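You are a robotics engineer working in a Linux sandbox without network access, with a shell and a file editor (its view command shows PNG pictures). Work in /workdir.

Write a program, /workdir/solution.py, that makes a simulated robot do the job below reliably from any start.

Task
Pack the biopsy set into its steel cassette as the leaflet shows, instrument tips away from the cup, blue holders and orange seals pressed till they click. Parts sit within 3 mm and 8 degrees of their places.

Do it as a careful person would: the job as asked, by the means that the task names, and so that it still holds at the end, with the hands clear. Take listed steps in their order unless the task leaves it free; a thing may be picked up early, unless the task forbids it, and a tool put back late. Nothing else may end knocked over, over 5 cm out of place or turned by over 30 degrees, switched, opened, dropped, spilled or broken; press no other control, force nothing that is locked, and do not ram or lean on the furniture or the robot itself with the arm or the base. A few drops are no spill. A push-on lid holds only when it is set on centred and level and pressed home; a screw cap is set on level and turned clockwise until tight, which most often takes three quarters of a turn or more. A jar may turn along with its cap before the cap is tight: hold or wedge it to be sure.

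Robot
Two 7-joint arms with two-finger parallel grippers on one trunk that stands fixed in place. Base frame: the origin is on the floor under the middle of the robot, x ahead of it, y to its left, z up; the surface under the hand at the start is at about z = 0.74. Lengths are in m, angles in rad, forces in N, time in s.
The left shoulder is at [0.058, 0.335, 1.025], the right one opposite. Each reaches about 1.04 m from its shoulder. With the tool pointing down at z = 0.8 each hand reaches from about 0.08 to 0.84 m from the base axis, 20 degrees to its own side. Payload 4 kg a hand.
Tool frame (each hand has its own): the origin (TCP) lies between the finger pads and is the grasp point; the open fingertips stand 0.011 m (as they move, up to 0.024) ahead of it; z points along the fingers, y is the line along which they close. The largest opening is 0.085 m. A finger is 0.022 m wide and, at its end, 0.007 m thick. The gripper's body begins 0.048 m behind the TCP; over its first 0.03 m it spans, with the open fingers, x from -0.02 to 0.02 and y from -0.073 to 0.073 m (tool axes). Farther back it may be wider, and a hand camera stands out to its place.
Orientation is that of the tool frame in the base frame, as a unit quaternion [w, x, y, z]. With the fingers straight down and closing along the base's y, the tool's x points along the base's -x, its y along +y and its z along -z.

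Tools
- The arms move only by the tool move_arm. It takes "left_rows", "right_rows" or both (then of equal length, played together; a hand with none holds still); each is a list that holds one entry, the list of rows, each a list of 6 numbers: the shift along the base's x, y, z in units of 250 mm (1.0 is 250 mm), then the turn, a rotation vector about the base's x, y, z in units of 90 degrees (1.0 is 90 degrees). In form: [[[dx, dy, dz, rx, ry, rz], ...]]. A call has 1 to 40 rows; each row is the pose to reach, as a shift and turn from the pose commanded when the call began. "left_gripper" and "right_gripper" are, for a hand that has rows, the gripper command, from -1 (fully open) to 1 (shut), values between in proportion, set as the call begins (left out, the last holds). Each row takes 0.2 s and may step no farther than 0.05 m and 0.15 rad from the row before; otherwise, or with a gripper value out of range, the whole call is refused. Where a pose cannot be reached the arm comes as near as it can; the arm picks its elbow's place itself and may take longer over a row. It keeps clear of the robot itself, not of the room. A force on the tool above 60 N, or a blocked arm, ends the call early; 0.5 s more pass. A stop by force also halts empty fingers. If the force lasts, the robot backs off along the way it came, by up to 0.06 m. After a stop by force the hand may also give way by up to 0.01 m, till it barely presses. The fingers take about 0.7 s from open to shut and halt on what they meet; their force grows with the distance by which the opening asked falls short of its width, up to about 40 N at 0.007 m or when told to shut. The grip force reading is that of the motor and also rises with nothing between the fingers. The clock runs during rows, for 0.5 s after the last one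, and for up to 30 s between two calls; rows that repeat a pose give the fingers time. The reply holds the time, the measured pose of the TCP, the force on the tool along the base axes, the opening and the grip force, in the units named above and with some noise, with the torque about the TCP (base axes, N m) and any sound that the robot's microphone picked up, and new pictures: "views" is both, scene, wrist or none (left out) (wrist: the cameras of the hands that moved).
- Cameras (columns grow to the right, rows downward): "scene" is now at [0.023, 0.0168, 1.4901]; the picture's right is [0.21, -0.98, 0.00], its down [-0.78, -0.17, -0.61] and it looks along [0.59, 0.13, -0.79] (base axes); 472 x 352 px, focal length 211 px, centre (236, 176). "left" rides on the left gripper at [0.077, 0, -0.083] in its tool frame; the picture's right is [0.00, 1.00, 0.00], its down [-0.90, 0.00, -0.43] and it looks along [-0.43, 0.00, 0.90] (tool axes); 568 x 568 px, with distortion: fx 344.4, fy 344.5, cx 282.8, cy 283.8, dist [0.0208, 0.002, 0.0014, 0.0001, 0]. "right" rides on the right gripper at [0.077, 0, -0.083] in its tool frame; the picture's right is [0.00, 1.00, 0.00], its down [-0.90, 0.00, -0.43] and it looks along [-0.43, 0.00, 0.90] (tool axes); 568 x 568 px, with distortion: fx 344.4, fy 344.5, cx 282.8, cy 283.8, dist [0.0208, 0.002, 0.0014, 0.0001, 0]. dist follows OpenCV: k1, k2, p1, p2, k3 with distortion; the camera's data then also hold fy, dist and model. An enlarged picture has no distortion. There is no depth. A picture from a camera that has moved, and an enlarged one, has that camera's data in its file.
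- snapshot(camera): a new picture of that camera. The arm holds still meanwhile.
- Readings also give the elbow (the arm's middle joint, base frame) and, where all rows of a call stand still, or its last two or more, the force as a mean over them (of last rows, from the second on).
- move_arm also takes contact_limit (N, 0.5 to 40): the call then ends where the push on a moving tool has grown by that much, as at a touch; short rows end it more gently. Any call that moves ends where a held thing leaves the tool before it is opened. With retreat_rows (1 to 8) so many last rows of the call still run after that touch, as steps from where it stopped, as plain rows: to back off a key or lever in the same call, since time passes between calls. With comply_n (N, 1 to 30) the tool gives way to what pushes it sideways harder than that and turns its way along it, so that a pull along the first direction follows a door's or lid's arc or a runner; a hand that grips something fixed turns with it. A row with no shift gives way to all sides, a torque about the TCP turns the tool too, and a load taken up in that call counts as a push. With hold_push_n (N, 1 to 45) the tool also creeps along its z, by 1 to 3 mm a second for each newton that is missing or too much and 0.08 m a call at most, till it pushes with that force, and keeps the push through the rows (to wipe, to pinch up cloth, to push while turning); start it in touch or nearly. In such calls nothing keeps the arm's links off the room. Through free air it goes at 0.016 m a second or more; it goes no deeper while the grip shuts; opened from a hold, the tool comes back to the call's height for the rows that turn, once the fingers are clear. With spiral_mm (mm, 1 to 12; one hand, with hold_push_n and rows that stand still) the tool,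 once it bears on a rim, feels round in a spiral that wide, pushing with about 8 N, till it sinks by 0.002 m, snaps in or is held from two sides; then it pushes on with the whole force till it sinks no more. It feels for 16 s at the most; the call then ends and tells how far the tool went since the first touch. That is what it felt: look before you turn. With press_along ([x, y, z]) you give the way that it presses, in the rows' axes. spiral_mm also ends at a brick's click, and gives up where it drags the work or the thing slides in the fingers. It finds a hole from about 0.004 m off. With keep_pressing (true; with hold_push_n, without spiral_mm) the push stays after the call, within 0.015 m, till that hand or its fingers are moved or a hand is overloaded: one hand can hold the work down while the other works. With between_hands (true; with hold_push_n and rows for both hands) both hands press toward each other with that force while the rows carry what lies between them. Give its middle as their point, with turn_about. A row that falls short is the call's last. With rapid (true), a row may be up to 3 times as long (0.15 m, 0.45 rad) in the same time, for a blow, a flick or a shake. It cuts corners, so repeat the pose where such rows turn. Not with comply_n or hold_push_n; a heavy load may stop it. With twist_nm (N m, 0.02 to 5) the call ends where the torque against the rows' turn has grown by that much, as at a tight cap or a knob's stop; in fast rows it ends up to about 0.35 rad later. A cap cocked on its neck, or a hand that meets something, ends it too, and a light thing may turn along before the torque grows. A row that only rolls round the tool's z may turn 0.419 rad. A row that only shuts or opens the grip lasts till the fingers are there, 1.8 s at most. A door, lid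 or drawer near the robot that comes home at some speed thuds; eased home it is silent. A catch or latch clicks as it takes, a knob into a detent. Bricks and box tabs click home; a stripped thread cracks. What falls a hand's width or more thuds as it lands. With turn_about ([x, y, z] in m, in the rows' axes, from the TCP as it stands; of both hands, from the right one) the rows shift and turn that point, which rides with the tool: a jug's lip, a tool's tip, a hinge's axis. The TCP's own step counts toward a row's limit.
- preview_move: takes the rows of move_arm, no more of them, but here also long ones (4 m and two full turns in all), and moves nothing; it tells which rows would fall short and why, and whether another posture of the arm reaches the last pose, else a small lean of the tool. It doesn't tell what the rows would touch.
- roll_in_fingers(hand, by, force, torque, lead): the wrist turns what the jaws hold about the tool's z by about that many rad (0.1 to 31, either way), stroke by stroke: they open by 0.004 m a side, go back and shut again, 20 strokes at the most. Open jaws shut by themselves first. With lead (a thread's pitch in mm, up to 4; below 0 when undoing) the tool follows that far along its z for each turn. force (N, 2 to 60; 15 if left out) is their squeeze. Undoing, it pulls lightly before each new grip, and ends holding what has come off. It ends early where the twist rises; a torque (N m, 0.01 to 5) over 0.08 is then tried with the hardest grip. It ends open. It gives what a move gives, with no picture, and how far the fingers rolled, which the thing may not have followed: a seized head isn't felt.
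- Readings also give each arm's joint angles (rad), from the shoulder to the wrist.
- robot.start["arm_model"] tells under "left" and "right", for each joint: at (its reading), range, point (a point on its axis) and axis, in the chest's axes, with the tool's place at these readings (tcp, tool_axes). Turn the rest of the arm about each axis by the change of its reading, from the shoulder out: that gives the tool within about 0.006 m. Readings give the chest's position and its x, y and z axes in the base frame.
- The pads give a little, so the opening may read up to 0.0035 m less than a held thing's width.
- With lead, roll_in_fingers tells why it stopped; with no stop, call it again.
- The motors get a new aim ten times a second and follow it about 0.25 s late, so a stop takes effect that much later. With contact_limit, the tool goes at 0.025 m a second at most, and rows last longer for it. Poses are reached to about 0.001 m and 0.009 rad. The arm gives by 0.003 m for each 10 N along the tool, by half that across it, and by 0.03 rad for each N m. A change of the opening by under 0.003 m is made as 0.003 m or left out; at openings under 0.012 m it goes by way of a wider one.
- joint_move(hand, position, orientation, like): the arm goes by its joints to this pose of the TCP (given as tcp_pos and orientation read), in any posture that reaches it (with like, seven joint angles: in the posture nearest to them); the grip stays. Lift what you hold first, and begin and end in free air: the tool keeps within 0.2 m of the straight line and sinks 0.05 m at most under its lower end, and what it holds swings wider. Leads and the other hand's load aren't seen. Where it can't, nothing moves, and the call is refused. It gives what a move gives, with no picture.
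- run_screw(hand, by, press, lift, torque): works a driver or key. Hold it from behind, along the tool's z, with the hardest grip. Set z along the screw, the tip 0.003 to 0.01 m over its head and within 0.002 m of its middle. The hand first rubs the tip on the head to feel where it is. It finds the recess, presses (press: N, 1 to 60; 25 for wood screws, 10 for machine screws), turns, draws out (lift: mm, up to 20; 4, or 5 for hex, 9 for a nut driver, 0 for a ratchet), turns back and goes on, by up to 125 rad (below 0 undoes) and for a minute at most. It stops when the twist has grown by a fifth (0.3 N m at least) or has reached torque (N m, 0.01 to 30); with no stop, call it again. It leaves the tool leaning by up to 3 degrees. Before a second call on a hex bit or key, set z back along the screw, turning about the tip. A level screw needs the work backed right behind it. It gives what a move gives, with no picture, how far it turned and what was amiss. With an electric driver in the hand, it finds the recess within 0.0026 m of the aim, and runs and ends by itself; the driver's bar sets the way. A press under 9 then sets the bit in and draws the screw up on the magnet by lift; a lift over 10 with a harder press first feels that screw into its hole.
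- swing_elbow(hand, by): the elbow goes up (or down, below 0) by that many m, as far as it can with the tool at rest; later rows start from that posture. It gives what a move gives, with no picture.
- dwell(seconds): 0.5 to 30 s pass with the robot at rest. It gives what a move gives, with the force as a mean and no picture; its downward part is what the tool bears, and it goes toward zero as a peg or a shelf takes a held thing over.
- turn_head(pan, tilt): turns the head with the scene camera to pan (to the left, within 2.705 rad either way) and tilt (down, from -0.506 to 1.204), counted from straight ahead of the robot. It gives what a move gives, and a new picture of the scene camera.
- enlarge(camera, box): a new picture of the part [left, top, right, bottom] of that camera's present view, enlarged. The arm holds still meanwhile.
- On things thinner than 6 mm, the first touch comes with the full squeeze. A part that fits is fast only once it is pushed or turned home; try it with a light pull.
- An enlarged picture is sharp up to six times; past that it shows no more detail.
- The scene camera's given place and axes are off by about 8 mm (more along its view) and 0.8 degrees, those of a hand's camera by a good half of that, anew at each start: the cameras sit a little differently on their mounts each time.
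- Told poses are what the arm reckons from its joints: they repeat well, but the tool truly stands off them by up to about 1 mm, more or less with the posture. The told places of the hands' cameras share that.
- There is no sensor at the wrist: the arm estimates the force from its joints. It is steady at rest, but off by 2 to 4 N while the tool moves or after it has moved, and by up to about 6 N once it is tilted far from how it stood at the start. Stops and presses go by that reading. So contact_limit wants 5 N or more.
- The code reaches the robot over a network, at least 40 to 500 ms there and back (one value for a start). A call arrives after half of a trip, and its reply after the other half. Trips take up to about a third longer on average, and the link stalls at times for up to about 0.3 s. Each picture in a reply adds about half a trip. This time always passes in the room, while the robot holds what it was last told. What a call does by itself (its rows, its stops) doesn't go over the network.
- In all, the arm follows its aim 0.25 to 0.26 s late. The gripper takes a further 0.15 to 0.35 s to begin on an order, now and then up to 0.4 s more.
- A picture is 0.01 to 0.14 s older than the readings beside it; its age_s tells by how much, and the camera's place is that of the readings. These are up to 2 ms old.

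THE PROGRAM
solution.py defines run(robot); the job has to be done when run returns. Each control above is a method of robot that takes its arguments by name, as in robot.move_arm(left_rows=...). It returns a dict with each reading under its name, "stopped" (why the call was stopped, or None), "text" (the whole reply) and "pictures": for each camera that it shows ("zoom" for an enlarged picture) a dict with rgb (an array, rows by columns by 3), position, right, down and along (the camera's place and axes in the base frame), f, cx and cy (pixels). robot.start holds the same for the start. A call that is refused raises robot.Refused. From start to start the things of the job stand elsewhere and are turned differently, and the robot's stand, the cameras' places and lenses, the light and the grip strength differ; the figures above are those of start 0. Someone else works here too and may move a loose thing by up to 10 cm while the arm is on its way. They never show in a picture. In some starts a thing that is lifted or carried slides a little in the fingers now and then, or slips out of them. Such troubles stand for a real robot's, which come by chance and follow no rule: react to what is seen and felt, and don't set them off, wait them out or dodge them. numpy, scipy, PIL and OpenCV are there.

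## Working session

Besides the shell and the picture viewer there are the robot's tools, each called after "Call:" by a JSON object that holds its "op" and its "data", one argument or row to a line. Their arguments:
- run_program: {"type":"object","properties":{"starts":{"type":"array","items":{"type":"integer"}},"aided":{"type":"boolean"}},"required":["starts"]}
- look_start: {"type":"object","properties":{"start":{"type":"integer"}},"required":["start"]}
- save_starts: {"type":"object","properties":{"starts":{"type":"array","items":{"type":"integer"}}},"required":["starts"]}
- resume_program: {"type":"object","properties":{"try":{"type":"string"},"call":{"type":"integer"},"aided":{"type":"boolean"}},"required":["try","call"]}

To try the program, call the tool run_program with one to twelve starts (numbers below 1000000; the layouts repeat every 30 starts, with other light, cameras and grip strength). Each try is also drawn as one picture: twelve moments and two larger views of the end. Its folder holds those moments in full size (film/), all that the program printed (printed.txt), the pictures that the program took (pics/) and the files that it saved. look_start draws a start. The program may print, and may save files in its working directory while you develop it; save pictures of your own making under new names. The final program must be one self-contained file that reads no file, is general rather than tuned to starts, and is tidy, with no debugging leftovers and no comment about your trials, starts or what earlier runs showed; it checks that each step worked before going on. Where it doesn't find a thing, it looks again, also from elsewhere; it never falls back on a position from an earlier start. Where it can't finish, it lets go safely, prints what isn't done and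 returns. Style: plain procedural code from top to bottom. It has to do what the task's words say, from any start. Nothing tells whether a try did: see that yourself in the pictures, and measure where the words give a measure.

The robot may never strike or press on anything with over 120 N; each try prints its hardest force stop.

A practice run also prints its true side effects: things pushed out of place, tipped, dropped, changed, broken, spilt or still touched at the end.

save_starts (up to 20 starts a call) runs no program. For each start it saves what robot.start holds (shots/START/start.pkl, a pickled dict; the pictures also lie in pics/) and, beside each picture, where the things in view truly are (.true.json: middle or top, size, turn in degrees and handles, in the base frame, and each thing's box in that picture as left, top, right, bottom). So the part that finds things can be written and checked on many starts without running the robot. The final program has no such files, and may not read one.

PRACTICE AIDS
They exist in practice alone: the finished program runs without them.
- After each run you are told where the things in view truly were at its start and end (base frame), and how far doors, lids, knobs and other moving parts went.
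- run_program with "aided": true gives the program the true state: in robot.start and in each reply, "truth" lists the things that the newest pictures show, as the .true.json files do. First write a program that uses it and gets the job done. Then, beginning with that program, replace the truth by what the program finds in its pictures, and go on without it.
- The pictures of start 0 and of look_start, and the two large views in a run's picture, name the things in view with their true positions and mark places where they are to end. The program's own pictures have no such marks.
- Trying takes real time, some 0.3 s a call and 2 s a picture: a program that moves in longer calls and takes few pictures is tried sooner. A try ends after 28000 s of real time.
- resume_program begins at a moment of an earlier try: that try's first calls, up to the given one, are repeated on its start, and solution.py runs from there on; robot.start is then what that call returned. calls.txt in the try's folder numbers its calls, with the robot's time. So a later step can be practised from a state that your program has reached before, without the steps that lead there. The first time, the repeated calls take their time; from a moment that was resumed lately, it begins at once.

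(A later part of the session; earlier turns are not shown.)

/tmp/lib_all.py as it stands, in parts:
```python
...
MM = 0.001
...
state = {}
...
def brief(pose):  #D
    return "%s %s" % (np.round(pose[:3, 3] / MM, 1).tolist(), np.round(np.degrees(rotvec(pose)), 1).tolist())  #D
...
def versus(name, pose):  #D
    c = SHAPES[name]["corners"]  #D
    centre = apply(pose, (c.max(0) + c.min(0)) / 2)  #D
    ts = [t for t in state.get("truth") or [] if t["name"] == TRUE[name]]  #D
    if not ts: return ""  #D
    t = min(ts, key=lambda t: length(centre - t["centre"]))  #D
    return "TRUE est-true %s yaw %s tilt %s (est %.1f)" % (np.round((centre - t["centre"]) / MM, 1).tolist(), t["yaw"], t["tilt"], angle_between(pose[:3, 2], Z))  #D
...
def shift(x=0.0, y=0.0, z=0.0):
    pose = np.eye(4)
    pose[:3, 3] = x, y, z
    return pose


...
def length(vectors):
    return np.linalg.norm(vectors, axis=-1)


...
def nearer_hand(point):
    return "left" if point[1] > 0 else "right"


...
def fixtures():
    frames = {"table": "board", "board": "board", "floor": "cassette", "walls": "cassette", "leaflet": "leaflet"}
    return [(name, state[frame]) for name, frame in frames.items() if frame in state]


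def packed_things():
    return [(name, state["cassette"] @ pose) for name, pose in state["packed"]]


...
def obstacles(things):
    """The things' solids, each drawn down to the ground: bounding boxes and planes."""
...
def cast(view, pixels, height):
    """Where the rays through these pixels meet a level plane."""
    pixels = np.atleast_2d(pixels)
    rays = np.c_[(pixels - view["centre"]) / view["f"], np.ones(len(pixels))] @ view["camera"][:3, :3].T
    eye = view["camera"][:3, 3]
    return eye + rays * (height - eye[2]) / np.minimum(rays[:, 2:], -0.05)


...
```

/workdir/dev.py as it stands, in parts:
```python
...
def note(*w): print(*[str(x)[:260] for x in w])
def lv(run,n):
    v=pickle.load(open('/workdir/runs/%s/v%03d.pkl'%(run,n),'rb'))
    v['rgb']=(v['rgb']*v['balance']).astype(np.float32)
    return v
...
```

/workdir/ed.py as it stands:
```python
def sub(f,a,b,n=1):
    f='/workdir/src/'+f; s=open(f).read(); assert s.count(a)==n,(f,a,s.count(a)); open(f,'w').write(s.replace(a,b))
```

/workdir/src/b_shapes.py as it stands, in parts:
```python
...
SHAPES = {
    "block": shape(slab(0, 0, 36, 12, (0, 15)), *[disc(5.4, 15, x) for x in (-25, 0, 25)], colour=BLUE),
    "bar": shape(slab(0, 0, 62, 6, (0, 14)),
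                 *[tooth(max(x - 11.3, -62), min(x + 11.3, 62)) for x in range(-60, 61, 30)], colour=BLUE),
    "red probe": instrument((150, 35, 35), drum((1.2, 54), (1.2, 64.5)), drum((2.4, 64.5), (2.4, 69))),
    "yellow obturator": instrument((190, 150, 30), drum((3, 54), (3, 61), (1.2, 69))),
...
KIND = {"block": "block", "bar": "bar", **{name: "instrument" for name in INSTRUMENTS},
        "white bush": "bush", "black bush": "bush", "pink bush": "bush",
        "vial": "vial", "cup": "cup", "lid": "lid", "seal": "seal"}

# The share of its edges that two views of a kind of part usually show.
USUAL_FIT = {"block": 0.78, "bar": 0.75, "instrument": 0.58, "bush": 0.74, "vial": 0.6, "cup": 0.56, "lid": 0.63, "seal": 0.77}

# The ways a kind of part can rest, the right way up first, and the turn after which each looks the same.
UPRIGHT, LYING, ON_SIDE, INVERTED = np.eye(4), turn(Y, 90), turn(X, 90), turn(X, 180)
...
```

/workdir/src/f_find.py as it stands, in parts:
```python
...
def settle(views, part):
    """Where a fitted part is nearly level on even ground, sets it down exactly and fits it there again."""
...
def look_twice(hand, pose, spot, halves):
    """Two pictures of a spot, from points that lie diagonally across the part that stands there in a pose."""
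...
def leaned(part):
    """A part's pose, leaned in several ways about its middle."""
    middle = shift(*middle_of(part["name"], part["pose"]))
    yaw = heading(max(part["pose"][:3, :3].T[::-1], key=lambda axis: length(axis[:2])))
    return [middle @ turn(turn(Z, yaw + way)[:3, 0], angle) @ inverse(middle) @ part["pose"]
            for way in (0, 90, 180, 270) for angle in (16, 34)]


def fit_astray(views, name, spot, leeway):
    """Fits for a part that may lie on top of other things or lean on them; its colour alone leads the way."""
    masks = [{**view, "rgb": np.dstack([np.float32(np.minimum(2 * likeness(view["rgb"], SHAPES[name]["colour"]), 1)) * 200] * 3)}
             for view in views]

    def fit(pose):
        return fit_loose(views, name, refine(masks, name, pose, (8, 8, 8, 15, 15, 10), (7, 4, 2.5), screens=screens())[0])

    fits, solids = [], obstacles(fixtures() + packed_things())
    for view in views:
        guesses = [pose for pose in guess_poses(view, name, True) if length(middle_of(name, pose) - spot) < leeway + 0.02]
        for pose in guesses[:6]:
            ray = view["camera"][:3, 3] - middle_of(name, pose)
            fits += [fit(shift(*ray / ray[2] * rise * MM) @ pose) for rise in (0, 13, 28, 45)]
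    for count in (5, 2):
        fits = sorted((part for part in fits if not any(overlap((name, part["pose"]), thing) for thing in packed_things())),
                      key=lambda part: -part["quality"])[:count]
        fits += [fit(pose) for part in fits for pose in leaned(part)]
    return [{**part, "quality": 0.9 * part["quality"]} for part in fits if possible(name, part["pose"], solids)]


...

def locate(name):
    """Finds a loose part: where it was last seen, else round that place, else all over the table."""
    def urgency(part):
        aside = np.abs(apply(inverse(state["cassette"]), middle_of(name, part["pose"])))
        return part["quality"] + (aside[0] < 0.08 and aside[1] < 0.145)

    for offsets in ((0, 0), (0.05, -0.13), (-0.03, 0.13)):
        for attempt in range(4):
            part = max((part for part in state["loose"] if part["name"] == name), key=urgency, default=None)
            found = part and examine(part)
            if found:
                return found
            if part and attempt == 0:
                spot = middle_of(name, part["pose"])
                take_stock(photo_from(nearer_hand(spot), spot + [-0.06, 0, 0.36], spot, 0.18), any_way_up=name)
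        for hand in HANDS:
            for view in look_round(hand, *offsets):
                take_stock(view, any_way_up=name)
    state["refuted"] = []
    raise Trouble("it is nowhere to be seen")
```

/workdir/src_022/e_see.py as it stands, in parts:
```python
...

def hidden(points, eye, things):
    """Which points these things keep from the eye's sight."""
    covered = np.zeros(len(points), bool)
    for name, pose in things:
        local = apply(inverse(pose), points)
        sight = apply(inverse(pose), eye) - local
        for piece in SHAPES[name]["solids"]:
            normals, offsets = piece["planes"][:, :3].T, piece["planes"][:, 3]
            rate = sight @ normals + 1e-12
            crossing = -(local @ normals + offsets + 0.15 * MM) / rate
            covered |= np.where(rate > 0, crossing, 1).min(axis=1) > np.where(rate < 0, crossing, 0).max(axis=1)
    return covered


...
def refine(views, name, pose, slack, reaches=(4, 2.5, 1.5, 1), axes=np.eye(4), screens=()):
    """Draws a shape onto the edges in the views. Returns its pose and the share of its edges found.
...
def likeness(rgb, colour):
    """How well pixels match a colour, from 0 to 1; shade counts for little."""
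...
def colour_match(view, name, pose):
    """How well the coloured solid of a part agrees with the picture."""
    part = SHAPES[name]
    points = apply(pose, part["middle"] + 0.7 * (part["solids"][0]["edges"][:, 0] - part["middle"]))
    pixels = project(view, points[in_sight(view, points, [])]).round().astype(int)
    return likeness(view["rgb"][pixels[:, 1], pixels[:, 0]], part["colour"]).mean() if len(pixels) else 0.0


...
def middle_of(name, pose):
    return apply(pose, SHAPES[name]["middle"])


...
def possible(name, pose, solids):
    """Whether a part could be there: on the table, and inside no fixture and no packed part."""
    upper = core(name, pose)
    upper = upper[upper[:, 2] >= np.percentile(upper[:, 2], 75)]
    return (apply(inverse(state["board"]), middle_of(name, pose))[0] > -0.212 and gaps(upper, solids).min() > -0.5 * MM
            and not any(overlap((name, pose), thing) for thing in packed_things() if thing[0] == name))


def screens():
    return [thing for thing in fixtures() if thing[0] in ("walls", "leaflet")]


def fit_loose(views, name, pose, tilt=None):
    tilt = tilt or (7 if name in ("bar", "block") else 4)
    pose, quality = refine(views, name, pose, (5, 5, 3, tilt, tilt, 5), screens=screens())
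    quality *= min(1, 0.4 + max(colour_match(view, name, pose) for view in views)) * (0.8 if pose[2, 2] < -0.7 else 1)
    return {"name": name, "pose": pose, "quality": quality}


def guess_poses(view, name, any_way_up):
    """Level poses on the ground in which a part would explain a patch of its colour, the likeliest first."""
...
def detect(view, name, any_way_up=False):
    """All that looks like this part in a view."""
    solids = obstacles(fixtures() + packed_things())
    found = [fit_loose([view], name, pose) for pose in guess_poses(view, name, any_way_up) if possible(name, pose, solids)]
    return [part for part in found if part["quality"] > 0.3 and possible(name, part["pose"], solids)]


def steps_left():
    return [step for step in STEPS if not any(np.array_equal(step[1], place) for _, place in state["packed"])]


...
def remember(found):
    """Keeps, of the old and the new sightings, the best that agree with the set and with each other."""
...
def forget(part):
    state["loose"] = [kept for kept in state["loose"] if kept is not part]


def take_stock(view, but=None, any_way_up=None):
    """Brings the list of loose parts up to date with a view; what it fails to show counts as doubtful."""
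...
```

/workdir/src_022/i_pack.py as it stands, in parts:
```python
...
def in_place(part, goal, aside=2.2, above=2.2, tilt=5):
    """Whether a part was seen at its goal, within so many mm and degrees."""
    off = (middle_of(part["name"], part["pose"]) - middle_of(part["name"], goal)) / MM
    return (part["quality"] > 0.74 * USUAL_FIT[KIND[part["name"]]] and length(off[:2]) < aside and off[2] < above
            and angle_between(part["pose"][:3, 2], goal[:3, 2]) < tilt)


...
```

```bash
cd /workdir && python3 - <<'E'
from ed import sub
s=open('src/f_find.py').read()
a=s.index('def fit_astray'); b=s.index('def locate')
s=s[:a]+'''def best_apart(fits, count):
    """The best fits, without those that merely repeat a better one."""
    kept = []
    for fit in sorted(fits, key=lambda fit: -fit["quality"]):
        if all(length((fit["pose"] - k["pose"])[:3, 3]) > 6 * MM for k in kept):
            kept.append(fit)
    return kept[:count]


def fit_astray(views, name, spot, leeway, fits):
    """More fits, for a part that may lie on top of other things or lean on them; its colour leads the way."""
    masks = [{**view, "rgb": np.dstack([np.float32(np.minimum(2 * likeness(view["rgb"], SHAPES[name]["colour"]), 1)) * 200] * 3)}
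             for view in views]

    def fit(pose):
        rough = refine(views if name == "cup" else masks, name, pose, (8, 8, 8, 15, 15, 10), (7, 4, 2.5), screens=screens())[0]
        part = fit_loose(views, name, rough)
        return {**part, "quality": 0.9 * part["quality"]}

    for view in views:
        guesses = [pose for pose in guess_poses(view, name, True) if length(middle_of(name, pose) - spot) < leeway + 0.02]
        for pose in guesses[:6]:
            ray = view["camera"][:3, 3] - middle_of(name, pose)
            fits = fits + [fit(shift(*ray / ray[2] * rise * MM) @ pose) for rise in (0, 13, 28, 45)]
    for count in (5, 2):
        fits = fits + [fit(pose) for part in best_apart(fits, count) for pose in leaned(part)]
    return fits


def examine(part):
    """Looks at a part's place from two sides. Returns the part with its exact pose, or None if it is not there."""
    name, spot, leeway = part["name"], middle_of(part["name"], part["pose"]), part.get("leeway", 0.025)
    solids = obstacles(fixtures() + packed_things())

    def best_of(fits):
        return max([{**part, "quality": 0}] + [fit for fit in fits if possible(name, fit["pose"], solids)],
                   key=lambda fit: fit["quality"])

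    views = look_twice(nearer_hand(spot), part["pose"], spot, np.maximum((0.13, 0.045 + leeway), 0.6 * SHAPES[name]["size"]))
    guesses = [part["pose"]] + [guess["pose"] for view in views for guess in detect(view, name, any_way_up=True)]
    guesses += [state["cassette"] @ place for wanted, place, _ in steps_left() if wanted == name]
    fits = [fit_loose(views, name, shift(z=rise) @ guess) for guess in guesses for rise in (0, 7 * MM)
            if length(middle_of(name, guess) - spot) < leeway]
    best = best_of(fits)
    plain = best["quality"]  #D
    if best["quality"] < GOOD_FIT:
        best = best_of(fit_astray(views, name, spot, leeway, fits))
    note("examine", name, "%.2f/0 %.2f/1" % (plain, best["quality"]), brief(best["pose"]), versus(name, best["pose"]))  #D
    forget(part)
    if best["quality"] < POOR_FIT:
        state["refuted"].append((name, spot, min(part["quality"], 0.6)))
        take_stock(views[0])
        return None
    best = settle(views, best)
    note("settled", brief(best["pose"]), versus(name, best["pose"]))  #D
    remember([{**best, "quality": 2}])
    take_stock(views[0], but=name)
    found = state["loose"][0]
    found["quality"] = best["quality"]
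    return found if length(middle_of(name, best["pose"]) - spot) < 0.04 else examine(found)


'''+s[b:]
open('src/f_find.py','w').write(s)
sub('b_shapes.py','''# The share of its edges that two views of a kind of part usually show.
USUAL_FIT = {"block": 0.78, "bar": 0.75, "instrument": 0.58, "bush": 0.74, "vial": 0.6, "cup": 0.56, "lid": 0.63, "seal": 0.77}

''','')
sub('e_see.py','''def hidden(points''','''# The quality of a fit is the share of a shape's edges that the pictures show.
POOR_FIT, FAIR_FIT, GOOD_FIT = 0.42, 0.48, 0.6


def hidden(points''')
sub('i_pack.py','0.74 * USUAL_FIT[KIND[part["name"]]]','FAIR_FIT')
sub('e_see.py','''def fit_loose(views, name, pose, tilt=None):
    tilt = tilt or (7 if name in ("bar", "block") else 4)
    pose, quality = refine(views, name, pose, (5, 5, 3, tilt, tilt, 5), screens=screens())
    quality *= min(1, 0.4 + max(colour_match(view, name, pose) for view in views)) * (0.8 if pose[2, 2] < -0.7 else 1)
''','''def fit_loose(views, name, pose):
    """Fits a part. A wrong colour counts against the fit, and so does a pose that other things mimic easily."""
    tilt = 7 if name in ("bar", "block") else 4
    pose, quality = refine(views, name, pose, (5, 5, 3, tilt, tilt, 5), screens=screens())
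    overturned = pose[2, 2] < (0.5 if name == "cup" else -0.7)
    quality *= min(1, 0.4 + max(colour_match(view, name, pose) for view in views)) * (0.8 if overturned else 1)
''')
E
cat > ex2.py <<'E'
from dev import *
# replays the hard examine() calls
import re,dev,time
L=[]
dev.note=lambda *a:L.append(a); dev.take_stock=lambda *a,**k:None
real=dev.examine
for d in sorted(sum([glob.glob('runs/%s*'%a) for a in sys.argv[1:]],[])):
    R=d[5:]; ph=[]; seen=set()
    for l in open(d+'/log.txt'):
        m=re.search(r'photo (\d+)',l)
        if m: ph.append(int(m.group(1)))
        m=re.search(r'examine ([a-z ]+) (\S+)/0 (\S+)/1 .*est-true (\[.*?\]) (yaw \S+ tilt \d+) \(est (\d+)',l)
        if m and float(m.group(2))<0.55 and (m.group(1),m.group(5)) not in seen:
            name=m.group(1); seen.add((name,m.group(5)))
            views=[lv(R,n) for n in ph[-2:]]; state.update(views[1]['state']); dev.look_twice=lambda *a:views; L.clear()
            mid=cast(views[1],[len(views[1]['rgb'])/2]*2,0.76)[0]
            part=min((p for p in state['loose'] if p['name']==name),key=lambda p:length(middle_of(name,p['pose'])-mid))
            dev.examine=lambda p:p; t=time.time(); real(part)
            n=re.search(r'est-true (\[.*?\]).*est (\d+)',L[0][4])
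            print(R[9:],ph[-2],name,m.group(5).split('tilt ')[1],'| old',m.group(3),'%.0fmm'%length(np.array(eval(m.group(4)))),m.group(6),'| new',L[0][2],'%.0fmm'%length(np.array(eval(n.group(1)))),n.group(2),'%.0fs'%(time.time()-t),flush=True)
E
(timeout 570 python3 ex2.py 022 021_start65 021_start66 > /tmp/t1.txt 2>&1 & timeout 570 python3 ex2.py 021_start67 021_start68 021_start69 021_start9 > /tmp/t2.txt 2>&1; wait); cat /tmp/t1.txt; echo; cat /tmp/t2.txt
```

```text
65 35 bar 22 | old 0.37 37mm 83 | new 0.21/0 0.37/1 37mm 83 5s
65 87 bar 0 | old 0.38 18mm 101 | new 0.27/0 0.37/1 20mm 101 8s
66 46 bar 90 | old 0.72 2mm 89 | new 0.39/0 0.72/1 2mm 89 8s
10 48 green tamper 15 | old 0.53 2mm 88 | new 0.66/0 0.66/1 1mm 89 1s
10 89 white bush 86 | old 0.34 95mm 109 | new 0.10/0 0.34/1 95mm 109 7s
12 101 cup 15 | old 0.42 6mm 13 | new 0.46/0 0.50/1 2mm 10 8s
13 97 cup 0 | old 0.51 4mm 1 | new 0.62/0 0.62/1 1mm 2 1s
14 35 bar 90 | old 0.12 76mm 90 | new 0.12/0 0.13/1 75mm 90 2s
15 41 purple gauge 15 | old 0.52 1mm 89 | new 0.62/0 0.62/1 1mm 89 1s
15 48 green tamper 15 | old 0.51 2mm 90 | new 0.59/0 0.59/1 0mm 90 5s
15 90 pink bush 86 | old 0.51 2mm 83 | new 0.51/0 0.51/1 2mm 83 5s
15 101 vial 0 | old 0.51 1mm 0 | new 0.60/0 0.60/1 2mm 1 1s
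15 108 cup 0 | old 0.51 2mm 1 | new 0.61/0 0.61/1 2mm 0 1s
16 41 purple gauge 15 | old 0.52 1mm 89 | new 0.64/0 0.64/1 1mm 89 1s
16 48 green tamper 15 | old 0.54 2mm 90 | new 0.62/0 0.62/1 1mm 91 1s
17 96 vial 0 | old 0.54 1mm 2 | new 0.67/0 0.67/1 1mm 1 0s
17 103 cup 0 | old 0.48 1mm 1 | new 0.74/0 0.74/1 0mm 0 1s
18 45 purple gauge 15 | old 0.52 2mm 89 | new 0.63/0 0.63/1 2mm 89 1s
18 55 green tamper 15 | old 0.51 2mm 90 | new 0.56/0 0.56/1 2mm 91 5s
18 108 cup 18 | old 0.45 5mm 16 | new 0.44/0 0.64/1 1mm 19 7s
19 99 cup 0 | old 0.53 2mm 0 | new 0.82/0 0.82/1 1mm 0 1s
36 48 green tamper 15 | old 0.47 2mm 87 | new 0.60/0 0.60/1 1mm 90 5s
63 50 green tamper 15 | old 0.53 2mm 88 | new 0.63/0 0.63/1 1mm 90 1s
63 102 cup 18 | old 0.48 58mm 96 | new 0.45/0 0.55/1 0mm 19 8s

68 51 bar 6 | old 0.65 1mm 6 | new 0.23/0 0.65/1 1mm 6 8s
68 60 purple gauge 15 | old 0.53 1mm 89 | new 0.64/0 0.64/1 1mm 89 1s
68 63 purple gauge 140 | old 0.49 3mm 93 | new 0.54/0 0.54/1 4mm 93 6s
68 73 green tamper 15 | old 0.54 1mm 90 | new 0.61/0 0.61/1 1mm 91 1s
68 130 vial 0 | old 0.54 2mm 0 | new 0.58/0 0.58/1 1mm 1 4s
68 138 cup 0 | old 0.50 1mm 1 | new 0.65/0 0.65/1 0mm 1 1s
68 150 lid 2 | old 0.20 57mm 17 | new 0.71/0 0.71/1 1mm 1 1s
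69 39 bar 90 | old 0.76 1mm 91 | new 0.34/0 0.76/1 1mm 91 11s
69 53 green tamper 15 | old 0.48 1mm 88 | new 0.57/0 0.57/1 1mm 89 6s
69 56 green tamper 112 | old 0.49 1mm 88 | new 0.51/0 0.51/1 1mm 89 5s
69 80 red probe 6 | old 0.49 1mm 98 | new 0.53/0 0.53/1 1mm 94 5s
69 86 red probe 20 | old 0.52 1mm 96 | new 0.61/0 0.61/1 1mm 95 1s
69 118 pink bush 86 | old 0.72 1mm 84 | new 0.39/0 0.71/1 1mm 85 4s
90 49 bar 0 | old 0.73 1mm 0 | new 0.20/0 0.73/1 1mm 0 7s
90 54 purple gauge 15 | old 0.52 0mm 89 | new 0.61/0 0.61/1 1mm 89 1s
90 144 seal 0 | old 0.00 44mm 0 | new 0.92/0 0.92/1 1mm 0 0s
90 155 seal 0 | old 0.17 362mm 87 | new 0.17/0 0.26/1 362mm 78 1s
93 47 bar 109 | old 0.76 0mm 108 | new 0.30/0 0.76/1 0mm 108 8s
93 56 purple gauge 15 | old 0.53 1mm 89 | new 0.63/0 0.63/1 1mm 89 1s
93 63 green tamper 15 | old 0.49 2mm 90 | new 0.56/0 0.56/1 1mm 90 5s
93 80 red probe 16 | old 0.47 2mm 90 | new 0.50/0 0.50/1 1mm 92 5s
93 85 red probe 61 | old 0.50 3mm 91 | new 0.50/0 0.57/1 1mm 96 5s
93 142 red probe 62 | old 0.09 116mm 89 | new 0.08/0 0.08/1 117mm 89 2s
93 158 lid 20 | old 0.28 24mm 3 | new 0.12/0 0.29/1 14mm 22 8s
93 190 seal 0 | old 0.29 69mm 89 | new 0.83/0 0.83/1 0mm 1 0s
93 196 seal 0 | old 0.01 73mm 0 | new 0.01/0 0.01/1 72mm 46 1s
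```

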